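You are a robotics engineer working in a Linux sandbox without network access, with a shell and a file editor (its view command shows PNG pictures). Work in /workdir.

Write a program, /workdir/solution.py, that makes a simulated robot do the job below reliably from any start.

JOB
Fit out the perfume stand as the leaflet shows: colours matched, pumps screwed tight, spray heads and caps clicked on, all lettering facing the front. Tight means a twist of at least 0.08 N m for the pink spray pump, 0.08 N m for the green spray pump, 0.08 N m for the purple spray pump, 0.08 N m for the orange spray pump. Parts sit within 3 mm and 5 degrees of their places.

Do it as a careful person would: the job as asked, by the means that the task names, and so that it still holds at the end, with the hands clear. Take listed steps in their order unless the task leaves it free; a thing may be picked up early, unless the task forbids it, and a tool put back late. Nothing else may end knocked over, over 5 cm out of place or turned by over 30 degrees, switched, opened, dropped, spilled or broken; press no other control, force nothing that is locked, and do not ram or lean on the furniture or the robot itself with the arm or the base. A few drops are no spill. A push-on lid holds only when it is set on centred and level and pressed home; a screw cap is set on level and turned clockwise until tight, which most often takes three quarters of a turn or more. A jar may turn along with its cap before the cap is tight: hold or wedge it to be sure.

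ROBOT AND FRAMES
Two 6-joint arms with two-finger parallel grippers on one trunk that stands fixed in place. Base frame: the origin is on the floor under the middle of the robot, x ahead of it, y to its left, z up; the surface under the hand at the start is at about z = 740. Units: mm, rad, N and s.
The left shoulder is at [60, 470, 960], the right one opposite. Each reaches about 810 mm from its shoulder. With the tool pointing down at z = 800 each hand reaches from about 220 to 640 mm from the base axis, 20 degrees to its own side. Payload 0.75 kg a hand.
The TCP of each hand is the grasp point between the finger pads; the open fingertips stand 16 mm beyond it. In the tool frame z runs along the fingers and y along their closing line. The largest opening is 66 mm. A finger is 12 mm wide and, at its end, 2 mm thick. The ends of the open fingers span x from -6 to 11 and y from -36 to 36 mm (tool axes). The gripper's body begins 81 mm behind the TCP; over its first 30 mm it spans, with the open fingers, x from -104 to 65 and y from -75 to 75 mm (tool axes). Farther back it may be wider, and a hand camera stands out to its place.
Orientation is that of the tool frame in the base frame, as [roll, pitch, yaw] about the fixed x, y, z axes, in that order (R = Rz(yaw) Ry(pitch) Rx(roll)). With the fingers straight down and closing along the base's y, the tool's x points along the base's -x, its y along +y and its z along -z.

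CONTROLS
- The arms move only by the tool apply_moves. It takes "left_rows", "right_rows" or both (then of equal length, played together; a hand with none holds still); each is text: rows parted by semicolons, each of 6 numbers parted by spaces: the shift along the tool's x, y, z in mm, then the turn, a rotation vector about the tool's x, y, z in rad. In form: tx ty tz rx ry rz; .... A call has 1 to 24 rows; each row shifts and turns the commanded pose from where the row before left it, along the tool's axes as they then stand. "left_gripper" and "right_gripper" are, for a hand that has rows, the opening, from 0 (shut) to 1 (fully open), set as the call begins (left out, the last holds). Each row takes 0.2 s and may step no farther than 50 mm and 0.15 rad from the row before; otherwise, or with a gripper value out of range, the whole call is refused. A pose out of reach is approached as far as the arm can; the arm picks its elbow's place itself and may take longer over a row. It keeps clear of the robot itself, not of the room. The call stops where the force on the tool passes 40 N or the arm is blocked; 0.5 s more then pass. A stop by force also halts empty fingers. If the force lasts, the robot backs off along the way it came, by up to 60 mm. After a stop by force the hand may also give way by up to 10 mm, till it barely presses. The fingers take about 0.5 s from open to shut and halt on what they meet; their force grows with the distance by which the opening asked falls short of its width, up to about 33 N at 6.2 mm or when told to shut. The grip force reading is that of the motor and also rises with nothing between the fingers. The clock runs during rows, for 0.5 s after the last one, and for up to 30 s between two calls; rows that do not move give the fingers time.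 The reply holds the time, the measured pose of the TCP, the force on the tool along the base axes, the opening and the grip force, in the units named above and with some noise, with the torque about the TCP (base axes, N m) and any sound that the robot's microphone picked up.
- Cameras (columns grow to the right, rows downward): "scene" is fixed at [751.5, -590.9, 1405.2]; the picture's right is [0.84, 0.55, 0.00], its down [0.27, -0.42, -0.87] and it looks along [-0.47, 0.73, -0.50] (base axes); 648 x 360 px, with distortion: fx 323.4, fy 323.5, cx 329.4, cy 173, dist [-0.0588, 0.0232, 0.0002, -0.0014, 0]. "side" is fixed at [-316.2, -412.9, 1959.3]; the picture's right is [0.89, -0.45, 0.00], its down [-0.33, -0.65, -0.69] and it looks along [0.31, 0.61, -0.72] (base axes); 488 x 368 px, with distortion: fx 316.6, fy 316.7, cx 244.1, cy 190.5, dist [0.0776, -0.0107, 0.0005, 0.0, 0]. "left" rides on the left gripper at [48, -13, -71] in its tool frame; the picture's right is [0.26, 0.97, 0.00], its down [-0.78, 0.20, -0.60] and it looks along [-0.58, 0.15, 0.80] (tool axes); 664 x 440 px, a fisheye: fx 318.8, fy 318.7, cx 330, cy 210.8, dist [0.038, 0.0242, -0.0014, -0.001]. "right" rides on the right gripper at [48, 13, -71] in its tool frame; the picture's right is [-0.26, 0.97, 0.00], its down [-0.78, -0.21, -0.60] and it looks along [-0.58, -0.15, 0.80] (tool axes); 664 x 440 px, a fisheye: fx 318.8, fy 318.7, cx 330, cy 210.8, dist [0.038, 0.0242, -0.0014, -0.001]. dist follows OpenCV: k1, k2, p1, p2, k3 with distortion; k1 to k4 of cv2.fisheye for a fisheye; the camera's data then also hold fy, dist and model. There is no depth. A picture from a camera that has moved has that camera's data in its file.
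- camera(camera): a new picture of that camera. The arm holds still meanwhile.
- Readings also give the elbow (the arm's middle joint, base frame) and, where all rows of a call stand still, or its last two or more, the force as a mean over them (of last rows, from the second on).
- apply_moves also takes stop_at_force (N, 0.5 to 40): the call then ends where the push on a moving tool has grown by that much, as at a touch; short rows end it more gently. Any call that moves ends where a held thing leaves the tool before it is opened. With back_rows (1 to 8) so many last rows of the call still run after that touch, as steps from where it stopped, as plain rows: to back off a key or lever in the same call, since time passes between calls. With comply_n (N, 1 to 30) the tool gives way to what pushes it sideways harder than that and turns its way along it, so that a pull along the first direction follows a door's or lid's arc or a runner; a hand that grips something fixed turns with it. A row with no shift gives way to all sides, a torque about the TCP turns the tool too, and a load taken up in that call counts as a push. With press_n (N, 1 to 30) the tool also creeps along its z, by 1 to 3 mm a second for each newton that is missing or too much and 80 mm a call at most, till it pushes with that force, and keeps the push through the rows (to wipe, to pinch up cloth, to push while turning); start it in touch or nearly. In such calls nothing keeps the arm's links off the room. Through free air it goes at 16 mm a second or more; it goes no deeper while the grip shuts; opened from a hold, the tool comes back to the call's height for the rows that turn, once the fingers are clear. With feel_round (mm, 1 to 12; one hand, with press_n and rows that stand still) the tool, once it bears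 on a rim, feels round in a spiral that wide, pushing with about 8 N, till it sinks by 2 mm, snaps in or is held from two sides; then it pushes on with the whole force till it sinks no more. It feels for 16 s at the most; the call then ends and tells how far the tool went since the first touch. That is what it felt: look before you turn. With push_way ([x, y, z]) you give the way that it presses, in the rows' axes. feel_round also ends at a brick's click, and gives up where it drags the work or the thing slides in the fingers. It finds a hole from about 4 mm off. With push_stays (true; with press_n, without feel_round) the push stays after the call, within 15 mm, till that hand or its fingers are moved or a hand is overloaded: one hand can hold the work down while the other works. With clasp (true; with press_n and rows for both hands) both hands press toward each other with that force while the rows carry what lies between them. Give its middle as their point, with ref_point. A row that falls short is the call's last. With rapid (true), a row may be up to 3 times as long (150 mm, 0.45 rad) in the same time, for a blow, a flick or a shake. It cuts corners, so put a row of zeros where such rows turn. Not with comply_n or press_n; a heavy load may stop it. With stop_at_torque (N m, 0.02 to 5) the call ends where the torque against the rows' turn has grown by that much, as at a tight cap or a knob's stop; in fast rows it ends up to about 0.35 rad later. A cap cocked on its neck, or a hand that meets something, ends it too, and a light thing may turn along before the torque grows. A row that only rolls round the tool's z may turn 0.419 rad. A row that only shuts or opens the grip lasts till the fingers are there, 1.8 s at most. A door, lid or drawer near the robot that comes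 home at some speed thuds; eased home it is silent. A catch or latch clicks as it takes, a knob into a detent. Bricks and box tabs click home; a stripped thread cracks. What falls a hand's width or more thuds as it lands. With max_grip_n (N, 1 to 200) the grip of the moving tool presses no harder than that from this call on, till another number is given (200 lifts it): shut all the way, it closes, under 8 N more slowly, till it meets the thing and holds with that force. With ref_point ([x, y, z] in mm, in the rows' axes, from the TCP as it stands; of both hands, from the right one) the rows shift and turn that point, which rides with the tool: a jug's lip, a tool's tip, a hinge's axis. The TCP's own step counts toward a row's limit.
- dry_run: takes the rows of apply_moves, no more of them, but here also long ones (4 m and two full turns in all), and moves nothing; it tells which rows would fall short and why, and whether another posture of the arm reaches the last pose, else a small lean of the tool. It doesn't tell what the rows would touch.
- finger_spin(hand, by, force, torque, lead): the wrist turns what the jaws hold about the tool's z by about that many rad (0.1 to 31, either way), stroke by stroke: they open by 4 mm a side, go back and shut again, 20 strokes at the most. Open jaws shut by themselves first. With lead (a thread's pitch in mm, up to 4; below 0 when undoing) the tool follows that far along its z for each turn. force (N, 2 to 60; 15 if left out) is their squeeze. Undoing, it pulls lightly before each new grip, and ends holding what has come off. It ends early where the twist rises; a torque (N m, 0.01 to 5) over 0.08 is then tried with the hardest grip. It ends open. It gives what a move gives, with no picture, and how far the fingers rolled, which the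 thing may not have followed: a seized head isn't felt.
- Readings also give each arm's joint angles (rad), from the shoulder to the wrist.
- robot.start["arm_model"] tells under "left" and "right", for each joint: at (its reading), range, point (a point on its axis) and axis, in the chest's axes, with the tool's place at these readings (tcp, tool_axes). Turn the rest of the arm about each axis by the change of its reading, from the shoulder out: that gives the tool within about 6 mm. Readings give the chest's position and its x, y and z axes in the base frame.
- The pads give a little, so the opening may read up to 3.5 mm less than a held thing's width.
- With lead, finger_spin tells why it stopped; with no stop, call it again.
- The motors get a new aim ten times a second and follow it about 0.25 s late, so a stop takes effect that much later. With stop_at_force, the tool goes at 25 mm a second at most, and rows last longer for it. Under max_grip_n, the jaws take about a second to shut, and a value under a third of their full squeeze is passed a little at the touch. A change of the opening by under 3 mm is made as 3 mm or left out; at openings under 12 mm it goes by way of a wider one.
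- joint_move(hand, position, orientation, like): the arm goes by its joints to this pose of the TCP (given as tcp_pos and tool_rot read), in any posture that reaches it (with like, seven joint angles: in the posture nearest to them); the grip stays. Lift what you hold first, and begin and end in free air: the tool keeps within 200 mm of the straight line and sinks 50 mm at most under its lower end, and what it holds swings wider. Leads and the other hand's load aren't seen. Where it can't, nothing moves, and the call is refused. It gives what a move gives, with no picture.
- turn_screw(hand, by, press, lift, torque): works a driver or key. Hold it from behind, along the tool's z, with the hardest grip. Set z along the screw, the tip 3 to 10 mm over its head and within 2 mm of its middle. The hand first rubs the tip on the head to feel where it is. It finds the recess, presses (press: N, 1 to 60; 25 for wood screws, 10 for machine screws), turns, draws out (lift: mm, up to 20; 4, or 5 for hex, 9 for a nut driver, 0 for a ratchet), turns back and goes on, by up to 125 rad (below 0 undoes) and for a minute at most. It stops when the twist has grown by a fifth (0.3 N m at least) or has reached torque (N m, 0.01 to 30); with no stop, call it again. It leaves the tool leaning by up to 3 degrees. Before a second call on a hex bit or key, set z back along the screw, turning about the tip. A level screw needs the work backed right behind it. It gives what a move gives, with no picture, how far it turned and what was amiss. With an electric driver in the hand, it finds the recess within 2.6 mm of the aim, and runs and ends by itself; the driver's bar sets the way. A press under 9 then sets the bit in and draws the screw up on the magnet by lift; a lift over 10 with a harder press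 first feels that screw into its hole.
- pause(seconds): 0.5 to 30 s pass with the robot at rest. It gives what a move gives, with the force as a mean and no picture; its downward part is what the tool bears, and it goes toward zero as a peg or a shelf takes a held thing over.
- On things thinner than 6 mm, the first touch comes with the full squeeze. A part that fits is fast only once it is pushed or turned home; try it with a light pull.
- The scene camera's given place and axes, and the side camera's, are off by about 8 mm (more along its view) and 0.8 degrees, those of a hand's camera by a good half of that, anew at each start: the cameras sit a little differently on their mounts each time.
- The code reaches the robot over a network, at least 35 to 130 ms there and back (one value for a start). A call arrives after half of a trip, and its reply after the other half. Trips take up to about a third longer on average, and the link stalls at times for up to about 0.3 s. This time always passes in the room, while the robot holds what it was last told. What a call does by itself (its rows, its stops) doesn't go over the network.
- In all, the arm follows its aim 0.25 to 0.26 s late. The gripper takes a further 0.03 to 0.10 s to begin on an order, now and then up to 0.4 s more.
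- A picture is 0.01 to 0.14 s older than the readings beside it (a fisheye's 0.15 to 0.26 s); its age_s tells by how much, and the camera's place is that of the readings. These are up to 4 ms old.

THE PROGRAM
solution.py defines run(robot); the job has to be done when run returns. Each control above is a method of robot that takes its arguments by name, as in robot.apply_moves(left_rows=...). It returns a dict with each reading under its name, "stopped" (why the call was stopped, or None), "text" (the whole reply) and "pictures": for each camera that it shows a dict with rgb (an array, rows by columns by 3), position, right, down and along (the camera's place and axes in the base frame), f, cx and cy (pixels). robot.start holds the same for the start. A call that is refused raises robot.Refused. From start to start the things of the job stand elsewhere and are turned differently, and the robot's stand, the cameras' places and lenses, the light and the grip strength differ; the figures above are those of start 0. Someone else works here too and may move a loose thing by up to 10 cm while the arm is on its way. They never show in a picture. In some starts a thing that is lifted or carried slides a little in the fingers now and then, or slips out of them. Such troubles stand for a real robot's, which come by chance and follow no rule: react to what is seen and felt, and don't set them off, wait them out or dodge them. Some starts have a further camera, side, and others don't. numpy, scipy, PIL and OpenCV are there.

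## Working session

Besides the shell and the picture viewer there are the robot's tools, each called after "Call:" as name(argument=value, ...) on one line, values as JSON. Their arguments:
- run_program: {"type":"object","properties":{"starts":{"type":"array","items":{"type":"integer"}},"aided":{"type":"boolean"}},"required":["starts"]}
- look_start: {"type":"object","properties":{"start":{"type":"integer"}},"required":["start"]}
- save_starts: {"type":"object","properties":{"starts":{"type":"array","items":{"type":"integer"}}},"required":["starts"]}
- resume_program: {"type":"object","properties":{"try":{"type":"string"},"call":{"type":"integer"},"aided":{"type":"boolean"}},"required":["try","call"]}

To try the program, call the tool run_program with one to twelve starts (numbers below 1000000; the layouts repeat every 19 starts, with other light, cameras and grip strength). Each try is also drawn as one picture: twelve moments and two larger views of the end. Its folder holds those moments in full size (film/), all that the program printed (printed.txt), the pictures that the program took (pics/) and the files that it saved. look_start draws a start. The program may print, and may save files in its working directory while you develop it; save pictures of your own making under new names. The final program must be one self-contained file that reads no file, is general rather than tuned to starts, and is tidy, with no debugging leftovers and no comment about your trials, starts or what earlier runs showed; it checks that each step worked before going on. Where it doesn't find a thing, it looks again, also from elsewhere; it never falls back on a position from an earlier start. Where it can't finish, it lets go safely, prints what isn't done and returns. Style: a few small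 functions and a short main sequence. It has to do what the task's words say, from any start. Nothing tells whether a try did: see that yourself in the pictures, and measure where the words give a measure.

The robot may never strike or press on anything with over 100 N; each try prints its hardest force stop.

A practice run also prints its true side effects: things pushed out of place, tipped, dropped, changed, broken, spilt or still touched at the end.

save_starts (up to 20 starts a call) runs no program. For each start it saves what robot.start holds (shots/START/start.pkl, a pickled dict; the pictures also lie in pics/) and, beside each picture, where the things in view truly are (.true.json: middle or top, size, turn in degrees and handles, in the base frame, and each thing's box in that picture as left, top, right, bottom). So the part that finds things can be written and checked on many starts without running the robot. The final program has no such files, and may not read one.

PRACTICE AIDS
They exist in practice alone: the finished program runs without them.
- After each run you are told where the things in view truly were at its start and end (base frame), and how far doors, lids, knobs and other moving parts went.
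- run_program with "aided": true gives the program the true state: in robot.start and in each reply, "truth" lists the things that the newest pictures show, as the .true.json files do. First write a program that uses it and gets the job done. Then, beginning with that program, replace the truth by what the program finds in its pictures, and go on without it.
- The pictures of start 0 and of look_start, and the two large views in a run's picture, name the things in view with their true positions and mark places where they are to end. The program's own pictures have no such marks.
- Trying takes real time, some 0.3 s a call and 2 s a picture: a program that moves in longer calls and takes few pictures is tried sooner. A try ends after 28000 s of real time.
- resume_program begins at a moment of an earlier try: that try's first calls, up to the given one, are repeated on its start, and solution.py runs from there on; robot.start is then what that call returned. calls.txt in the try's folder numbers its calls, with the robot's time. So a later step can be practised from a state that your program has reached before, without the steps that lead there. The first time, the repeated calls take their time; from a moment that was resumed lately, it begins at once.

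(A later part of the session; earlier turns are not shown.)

```bash
cd /workdir && cat src/f_find.py src/g_plan.py
```

```text
# ---------------------------------------------------------------- finding parts

WORKSPACE = np.array([(170, -560, TABLE + 2), (760, 600, TABLE + 84)])
TRAY_TOP, RACK_TOP, VOXEL = 748.0, 801.0, 4.0


def votes(views, points):
    """For each label and point, in how many pictures the point falls on that label."""
    counts = np.zeros((len(LABEL), len(points)), np.float32)
    for view in views:
        counts[view.labels_at(view.project(points)), np.arange(len(points))] += 1
    return counts


def nearest_views(views, point, count=10):
    """The closest of the pictures that show a point."""
    seeing = [view for view in views if view.labels_at(view.project(point)) != LABEL['hidden']]
    return sorted(seeing, key=lambda view: norm(view.eye[:3, 3] - point))[:count]


def outside(solids, points):
    """How far points lie outside the nearest of some convex solids."""
    faces = [ConvexHull(corners).equations for corners in solids]
    return np.min([(points @ face[:, :3].T + face[:, 3]).max(1) for face in faces], 0, initial=99)


def voxels(low, high, step):
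    return np.stack(np.meshgrid(*[np.arange(a, b, step) for a, b in zip(low, high)]), -1).reshape(-1, 3)


def trust_for(colour):
    """How much each label says about a colour. Glare and other colours may merely hide it."""
    return np.array([{colour: 1, 'wood': 1, 'grey': 1, 'hidden': 0}.get(name, 0.4) for name in LABEL])


def coloured(counts, colour):
    return counts[LABEL[colour]] > 0.45 * trust_for(colour) @ counts + 0.6


def clumps(points, radius, count):
    """The middles of the largest heaps of points, seen from above."""
    middles = []
    while len(points) > 2 and len(middles) < count:
        tree = cKDTree(points[:, :2])
        near, far = (tree.query_ball_point(points[:, :2], r, return_length=True) for r in (radius, 2 * radius))
        densest = points[np.argmax(near - 0.3 * far)]
        heap = norm(points[:, :2] - densest[:2], axis=1) < 1.3 * radius
        middles.append(points[heap].mean(0))
        points = points[norm(points[:, :2] - middles[-1][:2], axis=1) > 1.5 * radius]
    return middles


def postures(kind):
    """The ways in which a part may stand or lie, with the heights of its origin, leaving out those that look alike."""
    standing = {'bottle': range(0, 90, 15), 'plate': range(0, 180, 3)}.get(kind, [0])
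    lying = {'pump': range(0, 360, 20), 'plate': []}.get(kind, range(0, 180, 15))
    floors = np.array([TABLE, TRAY_TOP, STAND_TOP])
    tipped = frame(rad(99 if kind == 'pump' else 90) * X)
    radius = -carry(tipped, PIECES[kind][0][0])[:, 2].min()
    return ([(frame(rad(yaw) * Z), [RACK_TOP] if kind == 'pump' else floors) for yaw in standing]
            + [(frame(rad(yaw) * Z) @ tipped, floors + radius) for yaw in lying])


def likeness(views, part, pose, body, moves=np.zeros((1, 3))):
    """For each move of a pose: how much more of the part's colour lies just inside its outline than just outside."""
    total, weight = np.zeros(len(moves)), np.zeros(len(moves))
    colour = np.array([{part.colour: 1, 'glare': 0.4}.get(name, 0) for name in LABEL])
    trust = trust_for(part.colour)
    body, middle = carry(pose, body), carry(pose, body.mean(0))
    for view in views:
        hull = cv2.convexHull(view.project(body).astype(np.float32))[:, 0]
        loop = np.vstack([hull, hull[:1]])
        length = np.r_[0, np.cumsum(norm(np.diff(loop, axis=0), axis=1))]
        rim = np.column_stack([np.interp(np.arange(36) * length[-1] / 36, length, side) for side in loop.T])
        out = unit(np.roll(rim, -1, 0) - np.roll(rim, 1, 0))[:, ::-1] * [1, -1]
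        rim = rim + (view.project(middle + moves) - view.project(middle))[:, None]
        for gap in np.array([1, 1.5]) + np.array([0.1, 0.3]) * cv2.contourArea(hull) / length[-1]:
            inner, outer = view.labels_at(rim - gap * out), view.labels_at(rim + gap * out)
            seen = trust[inner] * (outer != LABEL['hidden'])
            total, weight = total + (seen * (colour[inner] - colour[outer])).sum(1), weight + seen.sum(1)
    return total / (weight + 20)


def guesses(views, part, points):
    """For each heap of coloured points, the pose in which a part looks most like it. The best comes first."""
    found, size = [], np.ptp(part.body, axis=0).max()
    span = np.linspace(-1, 1, 9) * min(4 + size / 5, 16)
    for middle in clumps(points, size / 2, 10):
        near, tries = nearest_views(views, middle, 8), []
        for turn, heights in postures(part.kind):
            pose = shift(*(middle - carry(turn, part.body.mean(0)))[:2], heights[0]) @ turn
            moves = np.array(list(itertools.product(span, span, np.subtract(heights, heights[0]))))
            scores = likeness(near, part, pose, part.body, moves)
            tries.append((scores.max(), shift(*moves[scores.argmax()]) @ pose))
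        found.append(max(tries, key=lambda guess: guess[0]))
    return [pose for _, pose in sorted(found, key=lambda guess: -guess[0])]


def top_faces(part, pose):
    """A bottle's upper face. It keeps its colour in pictures in which the sides mirror the table."""
    heights = part.body @ pose[2, :3].round()
    return [part.body[heights > heights.max() - 2]] if part.kind == 'bottle' else []


def resemblance(views, part, pose):
    """Above 1 where the pictures clearly show a part at a pose."""
    least = 0.27 if part.kind == 'plate' else 0.42
    return max(likeness(views, part, pose, body)[0] for body in [part.body] + top_faces(part, pose)) / least


def refine(views, part, pose, reaches=(10, 7, 5, 3, 2, 2)):
    """Fits a part's outline to the pictures. Gives the pose and the number of points that then lie on edges."""
    tilt, pieces = (0.002, part.top) if abs(pose[2, 2]) > 0.99 else (0.08 if part.kind == 'pump' else 0.01, part.pieces)
    models = [pieces] + [[(face, True), pieces[1]] for face in top_faces(part, pose)]
    pose, edges, _ = fit(part_edges(views, part.colour, *models), pose, [tilt, tilt, 0.12, 4, 4, 1.5], reaches,
                         shift(*carry(pose, part.body.mean(0))))
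    return pose, sum(marks.hits().sum() for marks in edges)


def reversals(part, pose):
    """The poses of a lying part that only its unpainted pieces tell apart."""
    turns = {'bottle': 2, 'pump': 18}.get(part.kind, 1) if pose[2, 2] < 0.5 else 1
    middle = shift(*carry(pose, part.body.mean(0)))
    return [middle @ frame(2 * np.pi * i / turns * Z) @ inv(middle) @ pose for i in range(turns)]


def recognise(views, part, points):
    """Gives a part the pose at which the pictures show it, or None."""
    part.pose = None
    for guess in guesses(views, part, points)[:2]:
        near = nearest_views(views, carry(guess, part.body.mean(0)), 8)
        pose = max((refine(near[:5], part, pose, (8, 5, 3)) for pose in reversals(part, guess)), key=lambda found: found[1])[0]
        pose = refine(near, part, pose)[0]
        DBG.append((part.name, round(resemblance(near, part, pose), 2), len(near)))
        if resemblance(near, part, pose) > 1:
            part.pose, part.searches = pose, 0
            part.evidence = expectation(part)
            return


def mark_shows(view, part, pose):
    """From -1 to 1: how surely a picture shows a part's mark where this pose has it."""
    points = carry(pose, part.mark.points)
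    towards = view.eye[:3, 3] - points.mean(0)
    facing = unit(towards) @ pose[:3, :3] @ part.mark.facing
    pixels = view.project(points)
    labels = view.labels_at(pixels)
    if facing < 0.2 or (labels == LABEL['hidden']).mean() > 0.1:
        return 0
    weight, own = min(facing * part.mark.size * 27 / norm(towards), 1) ** 2, labels == LABEL[part.colour]
    if part.kind == 'bottle':
        label = part.mark.points[:, 2] > 35
        return weight * own[~label].mean() ** 2 * (1 - 2 * own[label].mean())
    light = np.log(sample(view.image, pixels[None])[0].mean(1) + 10)
    plane = np.c_[part.mark.points, np.ones(len(points))]
    mottling = np.std(light - plane @ np.linalg.lstsq(plane, light, rcond=None)[0])
    DBG.append((part.name, round(facing, 2), round(weight, 2), round(own.mean(), 2), round(mottling, 3)))
    return weight * (own.mean() > 0.35) * np.clip(2 * mottling / part.mark.contrast - 2, -1, 1)


def in_front(view, part, solids):
    """Those solids that may hide a part in a picture."""
    return [solid for solid in solids if norm(solid.mean(0) - view.eye[:3, 3]) < norm(part.middle() - view.eye[:3, 3])]


def turn_right_way(views, part, others):
    """Adds what the pictures tell about a part's mark, and takes the likeliest look-alike pose. Tells if that is another."""
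    for view in views:
        clear = view.past(in_front(view, part, others))
        part.evidence += [mark_shows(clear, part, pose) for pose in part.alike()]
    best = np.argmax(part.evidence + 0.01 * (np.arange(part.mark.count) == 0))
    part.pose, part.evidence = part.alike()[best], np.roll(part.evidence, -best)
    return best > 0


def expectation(part):
    """Before a mark is seen: standing parts are likely upright, and a plate likely faces the robot."""
    return np.array([-pose[:3, :3] @ part.mark.facing @ {'plate': X, 'bottle': 0 * X}.get(part.kind, Z) for pose in part.alike()]) / 2


def find_parts(views, parts, known, low=WORKSPACE[0], high=WORKSPACE[1]):
    """Looks for parts, the largest first. Known are the solids that they cannot be in, by colour."""
    points = voxels(np.maximum(low, WORKSPACE[0]), np.minimum(high, WORKSPACE[1]), VOXEL)
    counts = votes(views, points)
    for colour in {part.colour for part in parts}:
        left, taken = points[coloured(counts, colour)], list(known.get(colour, []))
        left = left[outside(known[None], left) > 3]
        for part in sorted((part for part in parts if part.colour == colour), key=lambda part: -ConvexHull(part.body).volume):
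            clear = [view.past(taken) for view in views]
            left = left[coloured(votes(clear, left), colour)]
            recognise(clear, part, left)
            taken += part.solids()


def find_leaflet(views):
    """The leaflet as a flight of solids. Its dark print lies on a plane that leans away from the robot."""
    points = voxels((380, -520, TABLE + 30), (900, 620, TABLE + 290), 6.0)
    seen, dark = np.zeros((2, len(points)))
    for view in views:
        light, pixels = view.image.mean(2), view.project(points)
        ink = light < 0.7 * cv2.morphologyEx(light, cv2.MORPH_CLOSE, np.ones((25, 25)))
        column, row = np.clip(pixels + 0.5, 0, np.subtract(light.shape[::-1], 1)).astype(int).T
        seen, dark = seen + view.free[row, column], dark + view.free[row, column] * ink[row, column]
    points = points[(dark > 0.7 * seen + 1) & (points[:, 2] > TABLE + 85)]
    planes = [frame(rad(yaw) * Z, TABLE * Z) @ frame(rad(20) * Y) for yaw in range(-30, 31)]
    depths = [np.sort(carry(inv(plane), points)[:, 0]) for plane in planes]
    crowds = np.array([np.searchsorted(d, d + 8) - np.searchsorted(d, d - 8) for d in depths])
    if not crowds.size or crowds.max() < 30:
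        return []
    i, j = np.unravel_index(crowds.argmax(), crowds.shape)
    local = carry(inv(planes[i]), points)
    print_on = np.sort(local[abs(local[:, 0] - depths[i][j]) < 8, 1])
    first = np.argmax(np.searchsorted(print_on, print_on + 410) - np.arange(len(print_on)))
    side = print_on[(print_on >= print_on[first]) & (print_on < print_on[first] + 410)]
    foot = frame(yaw_of(planes[i]) * Z) @ shift(depths[i][j] / np.cos(rad(20)), (side[0] + side[-1]) / 2)
    DBG.append((crowds.max(), len(points), side[-1] - side[0]))
    half = 235 - (side[-1] - side[0] - 380) / 2
    return [carry(foot, block(70 - 0.18 * z, half, TABLE, TABLE + z + 15) + (64 + 0.18 * z) * X) for z in range(0, 300, 15)]


def bare_table(views):
    """Spots with room round them where the pictures show the bare table."""
    grid = level_grid(np.arange(200, 700, 5.0), np.arange(-450, 551, 5.0), TABLE)
    seen, bare = np.zeros((2, *grid.shape[:2]))
    for view in views:
        labels, light = view.labels_at(view.project(grid)), view.from_above(grid)[0].mean(2)
        bare += np.isin(labels, [LABEL['wood'], LABEL['glare']]) & (light > 0.6 * np.percentile(view.image.mean(2), 85))
        seen += labels != LABEL['hidden']
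    spare = 5 * cv2.distanceTransform(np.pad(bare > 0.5 * seen + 0.5, 1).astype(np.uint8), cv2.DIST_L2, 5)[1:-1, 1:-1]
    spots = []
    for point in sorted(grid[spare > 28], key=lambda point: abs(point[1])):
        if all(norm(point - other) > 35 + abs(point[1]) / 5 for other in spots):
            spots.append(point)
    return spots


# ---------------------------------------------------------------- room to move, and the choice of grasps

CELL, MAP_CORNER, MAP_SIZE = 2.0, np.array([-100, -900]), (550, 900)
BASE_PLATE = block(140, 800, TABLE, 833) + 38 * X
PAD = 2.0
BODY = np.array([(x, y, z) for z, xs, ys in (
    (-60, (30, 48, 66), (-22, 0, 22)), (-81, (-35, -13, 8, 30), np.linspace(-75, 75, 8)), (-84, (-104, -81, -58), (-27, 0, 27)),
    (-111, (-35, 30), (-75, 75)), (-135, (-104, -70), (-27, 27)), (-150, (-45, 0, 45), (-45, 0, 45)), (-200, (-50, 0, 50), (-50, 0, 50)))
    for x in xs for y in ys])

# Where a part is held: height on it, depth beyond the tool point, width, spare room a side, force, and extra cost.
Handle = collections.namedtuple('Handle', 'height depth width spare force cost')
HANDLES = {'bottle': [Handle(46, 7, 32, 6, 25, 0)],
           'pump': [Handle(12, 10, 19.2, 6, 25, 0), Handle(14, 10, 19.2, 6, 25, 0.4)]
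           + [Handle(height, 12, 3, 4, 15, 4) for height in (-20, -32, -43)],
           'head': [Handle(8.5, 10, 12.4, 5, 25, 0), Handle(8.5, 13, 12.4, 5, 25, 2)],
           'cap': [Handle(26, 5, 26, 4, 20, 0)],
           'plate': [Handle(18.5, 12.3, 3, 4, 25, 0)]}
PLATE_ASIDE = 40


def cells(points):
    return (np.asarray(points)[..., :2] - MAP_CORNER) / CELL


def finger_points(opening):
    """Points all over both fingers, in the tool frame."""
    corners = fingers(opening)
    corners[..., 1] = np.clip(corners[..., 1], -opening / 2 - 27, opening / 2 + 27)
    shares = np.array([0, 0.08, 0.17, 0.3, 0.45, 0.65, 0.85])[:, None, None, None]
    sections = np.concatenate([corners[:, 0] + shares * (corners[:, 1] - corners[:, 0]), corners[:, 1:].swapaxes(0, 1)])
    weights = np.array([[(1 - a) * (1 - b), (1 - a) * b, a * (1 - b), a * b] for a in np.linspace(0, 1, 4) for b in (0, 0.5, 1)])
    return (weights @ sections).reshape(-1, 3)


class Room:
    """Height maps of the things on the table, widened by margins."""

    def __init__(self, floor, solids):
        heights = np.full(MAP_SIZE, floor, np.float32)
        for corners in sorted(solids, key=lambda corners: corners[:, 2].max()):
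            hull = cv2.convexHull((cells(corners)[:, ::-1] * 8).round().astype(np.int32))
            cv2.fillConvexPoly(heights, hull, float(corners[:, 2].max()), shift=3)
        self.tight, self.easy, self.wide = (
            cv2.dilate(np.maximum(heights, floor + more), cv2.getStructuringElement(cv2.MORPH_ELLIPSE, (size, size)))
            for size, more in ((3, 0), (7, 0), (15, 15)))
        self.narrow = cv2.erode(heights, cv2.getStructuringElement(cv2.MORPH_ELLIPSE, (3, 3)))

    @staticmethod
    def gap(heights, poses, points):
        """For each pose, how far its points stay above a height map."""
        spots = points @ poses[..., :3, :3].swapaxes(-1, -2) + poses[..., None, :3, 3]
        i, j = np.moveaxis(np.clip(cells(spots) + 0.5, 0, np.subtract(MAP_SIZE, 1)).astype(int), -1, 0)
        return (spots[..., 2] - heights[i, j]).min(-1)

    def headroom(self, poses, opening, load=None, close=False):
        """How far the hand and its load could sink and still travel safely, or at least pass close by."""
        points = np.vstack([finger_points(opening)[::2], BODY] + ([] if load is None else [load]))
        return self.gap(self.easy, poses, points) - 5 if close else self.gap(self.wide, poses, points) - 15


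def route(arm, goal, room, opening, load=None):
    """A joint path to a pose that keeps clear of everything, by rising and pulling in at its ends if need be."""
    ends = np.array([arm.tool(), goal])
    turns = [[q for rise, pull in ((0, 0), (25, 0), (60, 0), (30, 30), (110, 0), (60, 70), (110, 50), (160, 100), (160, 200))
              for q in [arm.solve(shift(*rise * Z + pull * unit((arm.shoulder - end[:3, 3]) * [1, 1, 0])) @ end)]
              if within_limits(q, -0.05) or not rise] for end in ends]
    ways = [np.array([arm.joints, a, b, turns[1][0]]) for a, b in itertools.product(*turns) if within_limits(turns[1][0], -0.05)]
    ways.sort(key=lambda stops: abs(np.diff(stops, axis=0)).max(1).sum())
    for close in (False, True):
        least = min(room.headroom(ends, opening, load, close).min(), 0) - 1
        for path in map(joint_path, ways):
            steps = np.vstack([np.linspace(a, b, 4)[1:] for a, b in zip([arm.joints, *path], path)])
            if all(room.headroom(arm.tool(q), opening, load, close) >= least for q in steps):
                return path
    raise NoWay('the %s hand finds no free way' % arm.side)


def grasps_of(kind, handle):
    """Tool poses in the part's frame, from above and leaning about the closing line, and their extra costs."""
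    spins = rad({'bottle': (0, 90, 180, 270), 'plate': (0, 180)}.get(kind, (90, 270)))
    leans = rad(np.r_[0, np.outer([5, 10, 15, 20, 30, 40, 50, 60, 75, 90, 100, 110, 125], [1, -1]).ravel()])
    grasps = [(frame(spin * Z, (aside, 0, handle.height + 2.5 * abs(np.sin(lean)) * (kind == 'pump')))
               @ frame((np.pi + lean) * Y) @ shift(-PAD, 0, -handle.depth),
               handle.cost + abs(lean) + 2 * lean ** 2 * (kind in ROUND))
              for spin in spins for lean in leans for aside in ((PLATE_ASIDE, -PLATE_ASIDE) if kind == 'plate' else [0])]
    return tuple(map(np.array, zip(*grasps)))


def hand_costs(arms, tools, room, opening, level, lift):
    """For each arm and tool pose, how awkward it is to come down to it. Infinite where that cannot be done."""
    costs = np.full((len(arms), len(tools)), np.inf)
    usable = np.flatnonzero((abs(tools[:, 2, 1]) < 0.2) & (tools[:, 2, 2] < -0.35))
    usable = usable[np.any([arm.reaches(tools[usable], 0.03) for arm in arms], 0)]
    if not len(usable):
        return costs
    tools, tips = tools[usable], finger_points(opening)
    free = ((room.gap(room.narrow, tools, tips) > 0.5) & (room.gap(room.wide, tools, BODY) > 4)
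            & ((tools[:, 2, :3] @ tips.T).min(1) + tools[:, 2, 3] > level))
    cost = 2 * np.arccos(-tools[:, 2, 2].clip(-1, 1)) + 8 * abs(tools[:, 2, 1])
    cost += 1.5 * (room.gap(room.easy, tools, tips) < 0.5) + 10 * (room.gap(room.tight, tools, tips) < 0.5)
    hovers = tools.copy()
    hovers[:, 2, 3] += np.maximum(-room.headroom(tools, opening), lift)
    for row, arm in zip(costs, arms):
        joints = np.array([arm.solve(tools), arm.solve(hovers)])
        margins = np.minimum(joints - LOWEST, HIGHEST - joints).min(0)
        strain = (np.clip(1 - margins / 0.35, 0, 1) ** 2).sum(1) + 0.1 * abs(joints[0, :, 5])
        strain += 2 * np.clip(1.3 - joints[0, :, 2], 0, 1) ** 2
        row[usable] = np.where(free & (margins > 0.03).all(1), cost + 2 * strain, np.inf)
    return costs


def first_leg(costs, start, goal, rests):
    """The hand and grasp (as an index) and the place to carry a part to: the goal, else a rest on the way to it."""
    places, table, here, rest_table = [goal], costs(goal)[None], costs(start), None
    best = np.inf, None, None
    for _ in range(4):
        i, grasp = np.unravel_index(np.argmin(table + here), table.shape)
        if table[i, grasp] + here[grasp] < best[0]:
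            best = table[i, grasp] + here[grasp], grasp, places[i]
        if best[0] < 8 or not rests:
            break
        rest_table = np.array([costs(place) for place in rests]) if rest_table is None else rest_table
        places, table = rests, rest_table + (rest_table + table.min(0)).min(1, keepdims=True) + 4
    note('plan', round(best[0], 1))
    return best[1:]
```

```bash
cd /workdir && cat src/h_bench.py src/i_watch.py
```

```text
# ---------------------------------------------------------------- the bench: moving about and looking

def down(heading=0.0, pitch=0.0, roll=0.0, at=(0, 0, 0)):
    """A pose with the fingers down and the camera looking along the heading."""
    return frame(heading * Z, at) @ frame(-pitch * Y) @ frame(roll * X) @ frame(np.pi * Y)


def gaze(point, distance, heading, pitch, roll=0.0):
    """A tool pose from which the camera sees a point clear of the fingers."""
    return down(heading, pitch, roll, point) @ shift(0.24 * distance - 48, 0, 71 - distance)


def leaning(arm, point, angle):
    """A turn about a point that tips a hand above it back towards the shoulder."""
    return frame(rad(angle) * np.cross(unit((point - arm.shoulder) * [1, 1, 0]), Z), point)


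class Bench:
    """The arms and all that is known about the things on the table."""

    def __init__(self, robot):
        self.arms = [Arm(robot, side) for side in ('left', 'right')]
        self.parts = {(kind, colour): Part(kind, colour) for kind in ('bottle', 'pump', 'head', 'cap') for colour in COLOURS}
        self.parts['plate', 'gold'] = Part('plate', 'gold')
        self.stand, self.fixtures, self.views, self.holes, self.holder, self.bare = None, [BASE_PLATE], [], [], [], []
        self.floor, self.out, self.held, self.hold, self.upsets = TABLE + 85, set(self.arms), None, None, 0

    def solids(self, *without):
        return [solid for part in self.parts.values() if part not in without for solid in part.solids()]

    def furniture(self):
        return self.fixtures + ([] if self.stand is None else [carry(self.stand, block(120, 42.5, -30, 0))])

    def room(self, *without):
        return Room(self.floor, self.furniture() + self.solids(self.held, *without))

    def load(self):
        return None if self.held is None else carry(self.hold, self.held.corners[::5])

    def shift_stand(self, pose):
        """Takes a new pose of the stand, and moves what is in it along."""
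        for part in self.parts.values():
            if part.fitted:
                part.pose = pose @ inv(self.stand) @ part.pose
        self.stand = pose

    def park(self, arm):
        if arm in self.out:
            arm.follow(route(arm, down(at=(290, 500 * arm.sign, 1020)), self.room(), arm.opening, self.load()))
            self.out.remove(arm)

    def move(self, arm, goal, opening=None, rest=0):
        """Takes a hand to a pose, with the other one out of its way."""
        for other in self.out - {arm}:
            self.park(other)
        self.out.add(arm)
        path = route(arm, goal, self.room(), max(arm.opening, opening or 0), self.load())
        last = path[-2] if len(path) > 1 else arm.joints
        path = [*path[:-1], (last + 3 * path[-1]) / 4, path[-1]]
        arm.follow(path, rest, **({} if opening is None else {arm.side + '_gripper': opening / OPEN}))

    def clearance(self, tool, opening, least):
        """How far above a pose the hand is clear of everything."""
        return max(least, -float(self.room().headroom(tool, opening, self.load())))

    def rise(self, arm, least=20):
        """Lifts a hand straight up until it is clear, or as far as it reaches."""
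        tool = arm.tool()
        goals = [shift(z=up) @ tool for up in np.linspace(self.clearance(tool, arm.opening, least), 0, 9)]
        arm.line(next((goal for goal in goals if arm.reaches(goal, -0.04)), tool), 10)

    def usable(self, arm, poses):
        """Those of some poses that a hand can safely take."""
        poses = np.array(poses)
        poses = poses[arm.reaches(poses, 0.04)]
        return poses[self.room().headroom(poses, OPEN if self.held is None else arm.opening, self.load()) > 0]

    def look(self, arm, poses):
        """A picture from the first of these poses that the hand can get to, or None."""
        for pose in self.usable(arm, poses)[:4]:
            try:
                self.move(arm, pose, OPEN if self.held is None else None, rest=2)
            except NoWay:
                continue
            return self.picture(arm)

    def picture(self, arm):
        view = View(arm)
        view.load = [] if self.held is None else [carry(arm.tool() @ self.hold, corners) for corners, _ in self.held.pieces]
        return view

    def share_seen(self, arm, tool, points):
        """The share of some points that a hand's camera would see from a pose, with the fingers open."""
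        view = next(view for view in self.views if view.arm is arm)
        return (view.labels_at(view.lens(carry(inv(tool @ arm.mount()), points))) != LABEL['hidden']).mean()

    def look_along(self, arm, tool, points=None):
        """Two pictures of the place that a tool pose aims at, from its left and its right, with some points in sight."""
        inward, views = unit((arm.shoulder - tool[:3, 3]) * [1, 1, 0]), []
        for side in (1, -1):
            poses = [shift(*up * Z + pull * inward) @ tool @ shift(-ahead, side * aside, -back)
                     for pull in (0, 25, 60) for back in (55, 75, 100, 130) for aside, ahead, up in SIDE_STEPS]
            if points is not None:
                poses.sort(key=lambda pose: -min(round(5 * self.share_seen(arm, pose, points) - 0.3), 5))
            views.append(self.look(arm, poses))
        if not any(views):
            raise NoWay('the %s hand cannot look there' % arm.side)
        return [view for view in views if view]

    def circle(self, arm, centre, stations):
        """Pictures of a place from many sides. A station is a turn, a pitch, a roll and a distance."""
        bearing = np.arctan2(*(centre - arm.shoulder)[1::-1])
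        views = [self.look(arm, [leaning(arm, centre, lean) @ gaze((0, 0, 0), distance + more, bearing + rad(turn), rad(pitch), rad(roll))
                                 for more in (0, 30, 60, 120) for lean in range(0, 50, 5)]) for turn, pitch, roll, distance in stations]
        return [view for view in views if view]

    def overview(self, arm, height):
        """Pictures of this arm's half of the table."""
        views = [self.look(arm, [down(rad(heading) * arm.sign, rad(pitch), 0, (x, y * arm.sign, height))])
                 for x, y, pitch, heading in OVERVIEW]
        return [view for view in views if view]

    def nearest_arm(self, point):
        return min(self.arms, key=lambda arm: norm(arm.shoulder - point))


SIDE_STEPS = ((28, 15, 0), (28, 15, 25), (28, 0, 20), (28, -15, 0), (10, 30, 10), (10, -10, 0), (15, 0, 45))
OVERVIEW = ((230, 400, 0, 0), (390, 390, 12, 10), (390, 220, 12, 0), (230, 230, 0, 0), (230, 60, 0, 0), (360, 50, 12, -15))
STATIONS = ((0, 0, 0, 290), (60, 0, 0, 230), (100, 0, 20, 250), (45, 30, 0, 270),
            (0, 35, 0, 300), (-45, 25, 0, 260), (-100, 0, -20, 250), (-60, 0, 0, 230))


def calibrate_on_stand(bench):
    """Finds the stand and calibrates both arms on it."""
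    for height in (1000, 1060):
        bench.views = [view for arm in bench.arms for view in bench.overview(arm, height)]
        sightings = [found for found in map(spot_stand, bench.views) if found]
        if sightings:
            break
    else:
        raise Trouble('the stand is not to be seen')
    bench.stand = max(sightings, key=lambda found: found[1][1].hits().sum())[0]
    stand_marks = [edges for _, marks in sightings for edges in marks]
    finger_marks = [finger_edges(view) for view in bench.views]
    bench.stand = calibrate(bench.arms, bench.stand, stand_marks, finger_marks)
    for arm in bench.arms[::-1]:
        for view in bench.circle(arm, bench.stand[:3, 3], STATIONS):
            bench.views.append(view)
            found = spot_stand(view, bench.stand) or spot_stand(view)
            stand_marks += found[1] if found else []
        bench.stand = calibrate(bench.arms, bench.stand, stand_marks, finger_marks)
    for view in bench.views:
        view.place()
    for arm in bench.arms:
        arm.white = white_of([view for view in bench.views if view.arm is arm], bench.stand)


def add_holders(bench):
    """The pumps' rack and the plate's holder, which lie under those parts."""
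    pumps = [bench.parts['pump', colour].pose for colour in COLOURS]
    bench.holes = [np.r_[pose[:2, 3], RACK_TOP] for pose in pumps if pose is not None and pose[2, 2] > 0.9]
    if len(bench.holes) > 1:
        a, b = max(itertools.combinations(bench.holes, 2), key=lambda pair: norm(pair[0] - pair[1]))
        rack = frame(np.arctan2(*(b - a)[1::-1]) * Z, (a + b) / 2 * [1, 1, 0])
        bench.fixtures.append(carry(rack, block(157 - norm(b - a) / 2, 15, TABLE, RACK_TOP)))
    if bench.parts['plate', 'gold'].pose is not None:
        bench.holder = bench.parts['plate', 'gold'].alike()
        bench.fixtures.append(carry(bench.holder[0], block(66, 9, -9, 9)))


def survey(bench):
    """Finds everything on the table."""
    calibrate_on_stand(bench)
    bench.fixtures += find_leaflet(bench.views)
    bench.bare = bare_table(bench.views)
    identify(bench, bench.views, list(bench.parts.values()))
    search(bench)
    add_holders(bench)
    bench.floor = TABLE


# ---------------------------------------------------------------- keeping track of the things

def identify(bench, views, parts, low=WORKSPACE[0], high=WORKSPACE[1]):
    """Looks for parts in pictures, and tells which way round they are."""
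    known = {None: [solid for solid in bench.fixtures if solid[:, 2].max() > RACK_TOP + 1]}
    for part in bench.parts.values():
        known.setdefault(part.colour, []).extend([] if part in parts else part.solids())
    find_parts(views, parts, known, low, high)
    for part in parts:
        if part.pose is not None:
            turn_right_way(views, part, bench.solids(part))
            part.last, part.inspected = part.middle(), False
        note('identify', part.name, None if part.pose is None else (part.pose[:3, 3], part.pose[:3, 2]), part.evidence)


def search(bench, wanted=None):
    """Looks for each lost part from several sides: where it was last, or by its like, and then all over the table."""
    for part in bench.parts.values():
        if part.pose is None and (part is wanted or not part.searches):
            part.searches += 1
            like = [other.last for other in bench.parts.values() if other.kind == part.kind and other.last is not None]
            centre = np.r_[(np.mean(like or [bench.stand[:3, 3]], 0) if part.last is None else part.last)[:2], STAND_TOP]
            views = bench.circle(bench.nearest_arm(centre), centre, np.roll(STATIONS, part.searches, 0)[[0, 1, 3, 4, 6]])
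            identify(bench, views, [part], centre - 160, centre + 160)
            if part.pose is None:
                views += [view for arm in bench.arms for view in bench.overview(arm, 1040 - 13 * (part.searches % 6))]
                identify(bench, views, [part])


def lose(part, why):
    part.pose, part.fitted = None, False
    raise Trouble('the %s %s' % (part.name, why))


def look_at(bench, spot, facing, room):
    """A picture that shows a small patch as squarely as a hand can manage, or None."""
    options = []
    for bearing, out, up in itertools.product(rad(np.arange(0, 360, 30)), (70, 120, 170), (130, 190)):
        eye = spot + up * Z - out * np.array([np.cos(bearing), np.sin(bearing), 0])
        sharpness = unit(eye - spot) @ facing / norm(eye - spot)
        if sharpness > 0.0012 and room.gap(room.tight, np.eye(4), np.linspace(spot, eye, 30)[1:]) > 0:
            for arm, turn, lean in itertools.product(bench.arms, rad([0, -45, 45]), (0, 20, 40)):
                tool = leaning(arm, eye, lean) @ down(bearing + turn) @ shift(*-arm.mount()[:3, 3])
                if arm.reaches(tool, 0.04) and bench.share_seen(arm, tool, spot + 12 * RING[::4]) == 1:
                    options.append((sharpness * (1 if arm in bench.out else 0.6) - 1e-5 * lean, arm, tool))
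    options.sort(key=lambda option: -option[0])
    for arm in dict.fromkeys(arm for _, arm, _ in options):
        view = bench.look(arm, [tool for _, other, tool in options if other is arm])
        if view:
            return view


def inspect(bench, part):
    """Looks at a part from more sides while it is not clear which way round it is."""
    tried = []
    while not part.inspected:
        rivals = [pose for pose, evidence in zip(part.alike(), part.evidence) if evidence > part.evidence[0] - 0.7]
        untried = [pose for pose in rivals if not any(np.allclose(pose, other, atol=0.1) for other in tried)]
        part.inspected = len(rivals) == 1 or not untried
        if not part.inspected:
            tried.append(untried[0])
            spot, facing = carry(untried[0], part.mark.points.mean(0)), untried[0][:3, :3] @ part.mark.facing
            view = look_at(bench, spot, facing, bench.room(part))
            turn_right_way([view] if view else [], part, bench.solids(part))
            note('inspect', part.name, bool(view), part.evidence)


def notice_moves(bench, views):
    """Marks as lost the loose parts in whose places the pictures show nothing."""
    for part in bench.parts.values():
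        if part.pose is not None and not part.fitted and part is not bench.held:
            points = part.middle() + 0.6 * (carry(part.pose, part.body[::5]) - part.middle())
            near = [view.past(in_front(view, part, bench.furniture())) for view in views
                    if norm(view.eye[:3, 3] - part.middle()) < 300]
            counts = votes(near, points).sum(1) / len(points)
            if counts[LABEL['wood']] + counts[LABEL['grey']] > 1.5 and counts[LABEL[part.colour]] < 0.02:
                note('gone', part.name, counts)
                part.pose = None


def locate(bench, part, views):
    """Measures a loose part in close pictures."""
    others = [view.past(in_front(view, part, bench.solids(part))) for view in views]
    pose, _ = refine(others, part, part.pose)
    note('locate', part.name, pose[:3, 3] - part.pose[:3, 3], np.degrees(turn_of(pose @ inv(part.pose))), resemblance(others, part, pose))
    if resemblance(others, part, pose) < 0.7:
        lose(part, 'is not where it was')
    part.pose = pose
    part.last = part.middle()
    notice_moves(bench, views)


def measure_hold(bench, views):
    """Measures how the held part sits between the fingers. Gives how far it has moved there."""
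    part, before = bench.held, bench.hold
    alike = bench.solids(*[other for other in bench.parts.values() if other.colour != part.colour or other is part])
    in_hand = [view.past(alike) for view in views]
    for view in in_hand:
        view.eye = view.arm.mount()
    downward = unit(views[0].arm.tool()[2, :3] * [-1, 0, -1])
    axes = frame(np.column_stack([np.cross(Y, downward), Y, downward]), (PAD, 0, part.handle.depth))
    fits = []
    for drop, tilt in itertools.product((0, 4, 8), rad([0, -12, 12])):
        pose, edges, _ = fit(part_edges(in_hand, part.colour, part.pieces), axes @ frame(tilt * Y, drop * Z) @ inv(axes) @ before,
                             [0.01, 0.04, 0.01, 0.7, 0.4, 2], (10, 6, 4, 2, 2), axes)
        fits.append((share_found(edges, 15) - 0.1 * bool(fits), pose))
        if fits[0][0] > 0.6:
            break
    share, pose = max(fits, key=lambda found: found[0])
    note('hold', part.name, (inv(axes) @ pose @ inv(before) @ axes)[:3, 3], np.degrees(turn_of(inv(axes) @ pose @ inv(before) @ axes)), np.round([f[0] for f in fits], 2), sum(e.free.sum() for e in edges), views[0].opening)
    bench.hold = pose if share > 0.4 else before
    for view in views:
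        view.load = [carry(view.arm.tool(view.joints) @ bench.hold, corners) for corners, _ in part.pieces]
    return norm(carry(before, part.corners) - carry(bench.hold, part.corners), axis=1).max()


def fit_stand(bench, views, guess, reaches=(12, 8, 5, 3, 2, 2)):
    """Fits the stand's edges where the parts leave them in sight. Gives its pose and the edges."""
    solids = [carry(guess @ inv(bench.stand), solid) if part.fitted else solid
              for part in bench.parts.values() if part is not bench.held for solid in part.solids()]
    clear = [view.past(solids + view.load) for view in views]
    return fit(stand_edges(clear), guess, [0.002, 0.002, 0.04, 4, 4, 1.5], reaches)[:2]


def measure_stand(bench, views):
    """Measures the stand in close pictures. Tells whether it is still about where it was."""
    pose, edges = fit_stand(bench, views, bench.stand)
    note('stand', pose[:3, 3] - bench.stand[:3, 3], np.degrees(turn_of(pose @ inv(bench.stand))), share_found(edges), sum(e.free.sum() for e in edges))
    if in_sight(edges) > 40 and share_found(edges) < 0.35:
        find_stand_again(bench)
        return False
    bench.shift_stand(frame(yaw_of(pose) * Z, pose[:3, 3]))
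    return True


def find_stand_again(bench):
    """Looks for the stand round its last place."""
    centre, arm = bench.stand[:3, 3], next(iter(bench.out))
    views = bench.circle(arm if bench.held else bench.nearest_arm(centre), centre, STATIONS[::2])
    guesses = [bench.stand] + [guess for view in views
                               for guess in stand_guesses(view, centre, 120, yaw_of(bench.stand) + rad(np.arange(-45, 46, 5)))[:3]]
    fits = [fit_stand(bench, views, guess, (10, 8, 6, 4, 3, 2)) for guess in guesses]
    pose, edges = max(fits, key=lambda found: sum(marks.hits().sum() for marks in found[1]))
    note('stand again', pose[:3, 3] - centre, share_found(edges))
    if share_found(edges) > 0.4:
        bench.shift_stand(frame(yaw_of(pose) * Z, pose[:3, 3]))


def stack_of(bench, colour):
    """The parts of a colour that are in the stand, from the bottom up."""
    return [part for part in bench.parts.values() if part.colour == colour and part.fitted]


def measure_stack(bench, views, colour):
    """Fits a bottle in the stand, with what is on it, to pictures. Tells whether the top part is there, or None if it is hidden."""
    stack = stack_of(bench, colour)
    bottle, pieces = stack[0], [(block(15.9, 15.9, 20, 58.2, 1.3), True)] + (stack[0].pieces[1:] if len(stack) == 1 else [])
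    for part in stack[1:]:
        height = carry(inv(bottle.pose), part.pose[:3, 3])[2]
        pieces = [piece for piece in pieces if piece[0][:, 2].min() < height - 3] + [(c + height * Z, paint) for c, paint in part.top]
    clear = [view.past(view.load + in_front(view, bottle, bench.solids(bench.held, *stack))) for view in views]
    pose, edges, _ = fit(part_edges(clear, colour, pieces), bottle.pose, [0.002, 0.002, 0.02, 1.5, 1.5, 1], (8, 6, 4, 3, 2, 2))
    top = [marks for marks in edges if len(stack) == 1 or marks.points[:, 2].min() > height - 0.1]
    note('stack', stack[-1].name, pose[:3, 3] - bottle.pose[:3, 3], share_found(edges), share_found(top), sum(e.free.sum() for e in top))
    change = pose @ inv(bottle.pose)
    for part in stack if len(views) == 2 else []:
        part.pose = change @ part.pose
    return bool(share_found(top) > 0.25) if in_sight(top) > 12 else None


def confirm_stack(bench, arm, views, colour):
    """Measures a stack. Its top part counts as lost if it is not locked on and further pictures do not show it either."""
    top = stack_of(bench, colour)[-1]
    if measure_stack(bench, views, colour) is False and (top.kind == 'bottle' or not top.done()):
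        if not measure_stack(bench, bench.circle(arm, top.middle(), STATIONS[1::2]), colour):
            lose(top, 'is not in its seat')


def check_plate(bench, views, plate):
    """A name plate that is not down in its slot at both ends counts as loose again."""
    clear = [view.past(in_front(view, plate, bench.solids(plate))) for view in views]
    tries = [plate.pose @ frame(tilt * Y, 60 * abs(tilt) * Z) for tilt in (0, 0.075, -0.075)]
    fits = [fit(part_edges(clear, plate.colour, plate.top), pose, [0.002, 0.002, 0.01, 1, 1, 0.7], (5, 3, 2)) for pose in tries]
    shares = np.array([share_found(edges, 40) for _, edges, _ in fits])
    note('plate', shares, [f[0][:3, 3] - t[:3, 3] for f, t in zip(fits, tries)], in_sight(fits[0][1]), resemblance(clear, plate, fits[0][0]))
    if shares.max() < 0.15:
        lose(plate, 'is not in its slot')
    if shares.max() > shares[0] + 0.2:
        plate.pose, plate.fitted = fits[shares.argmax()][0], False
```

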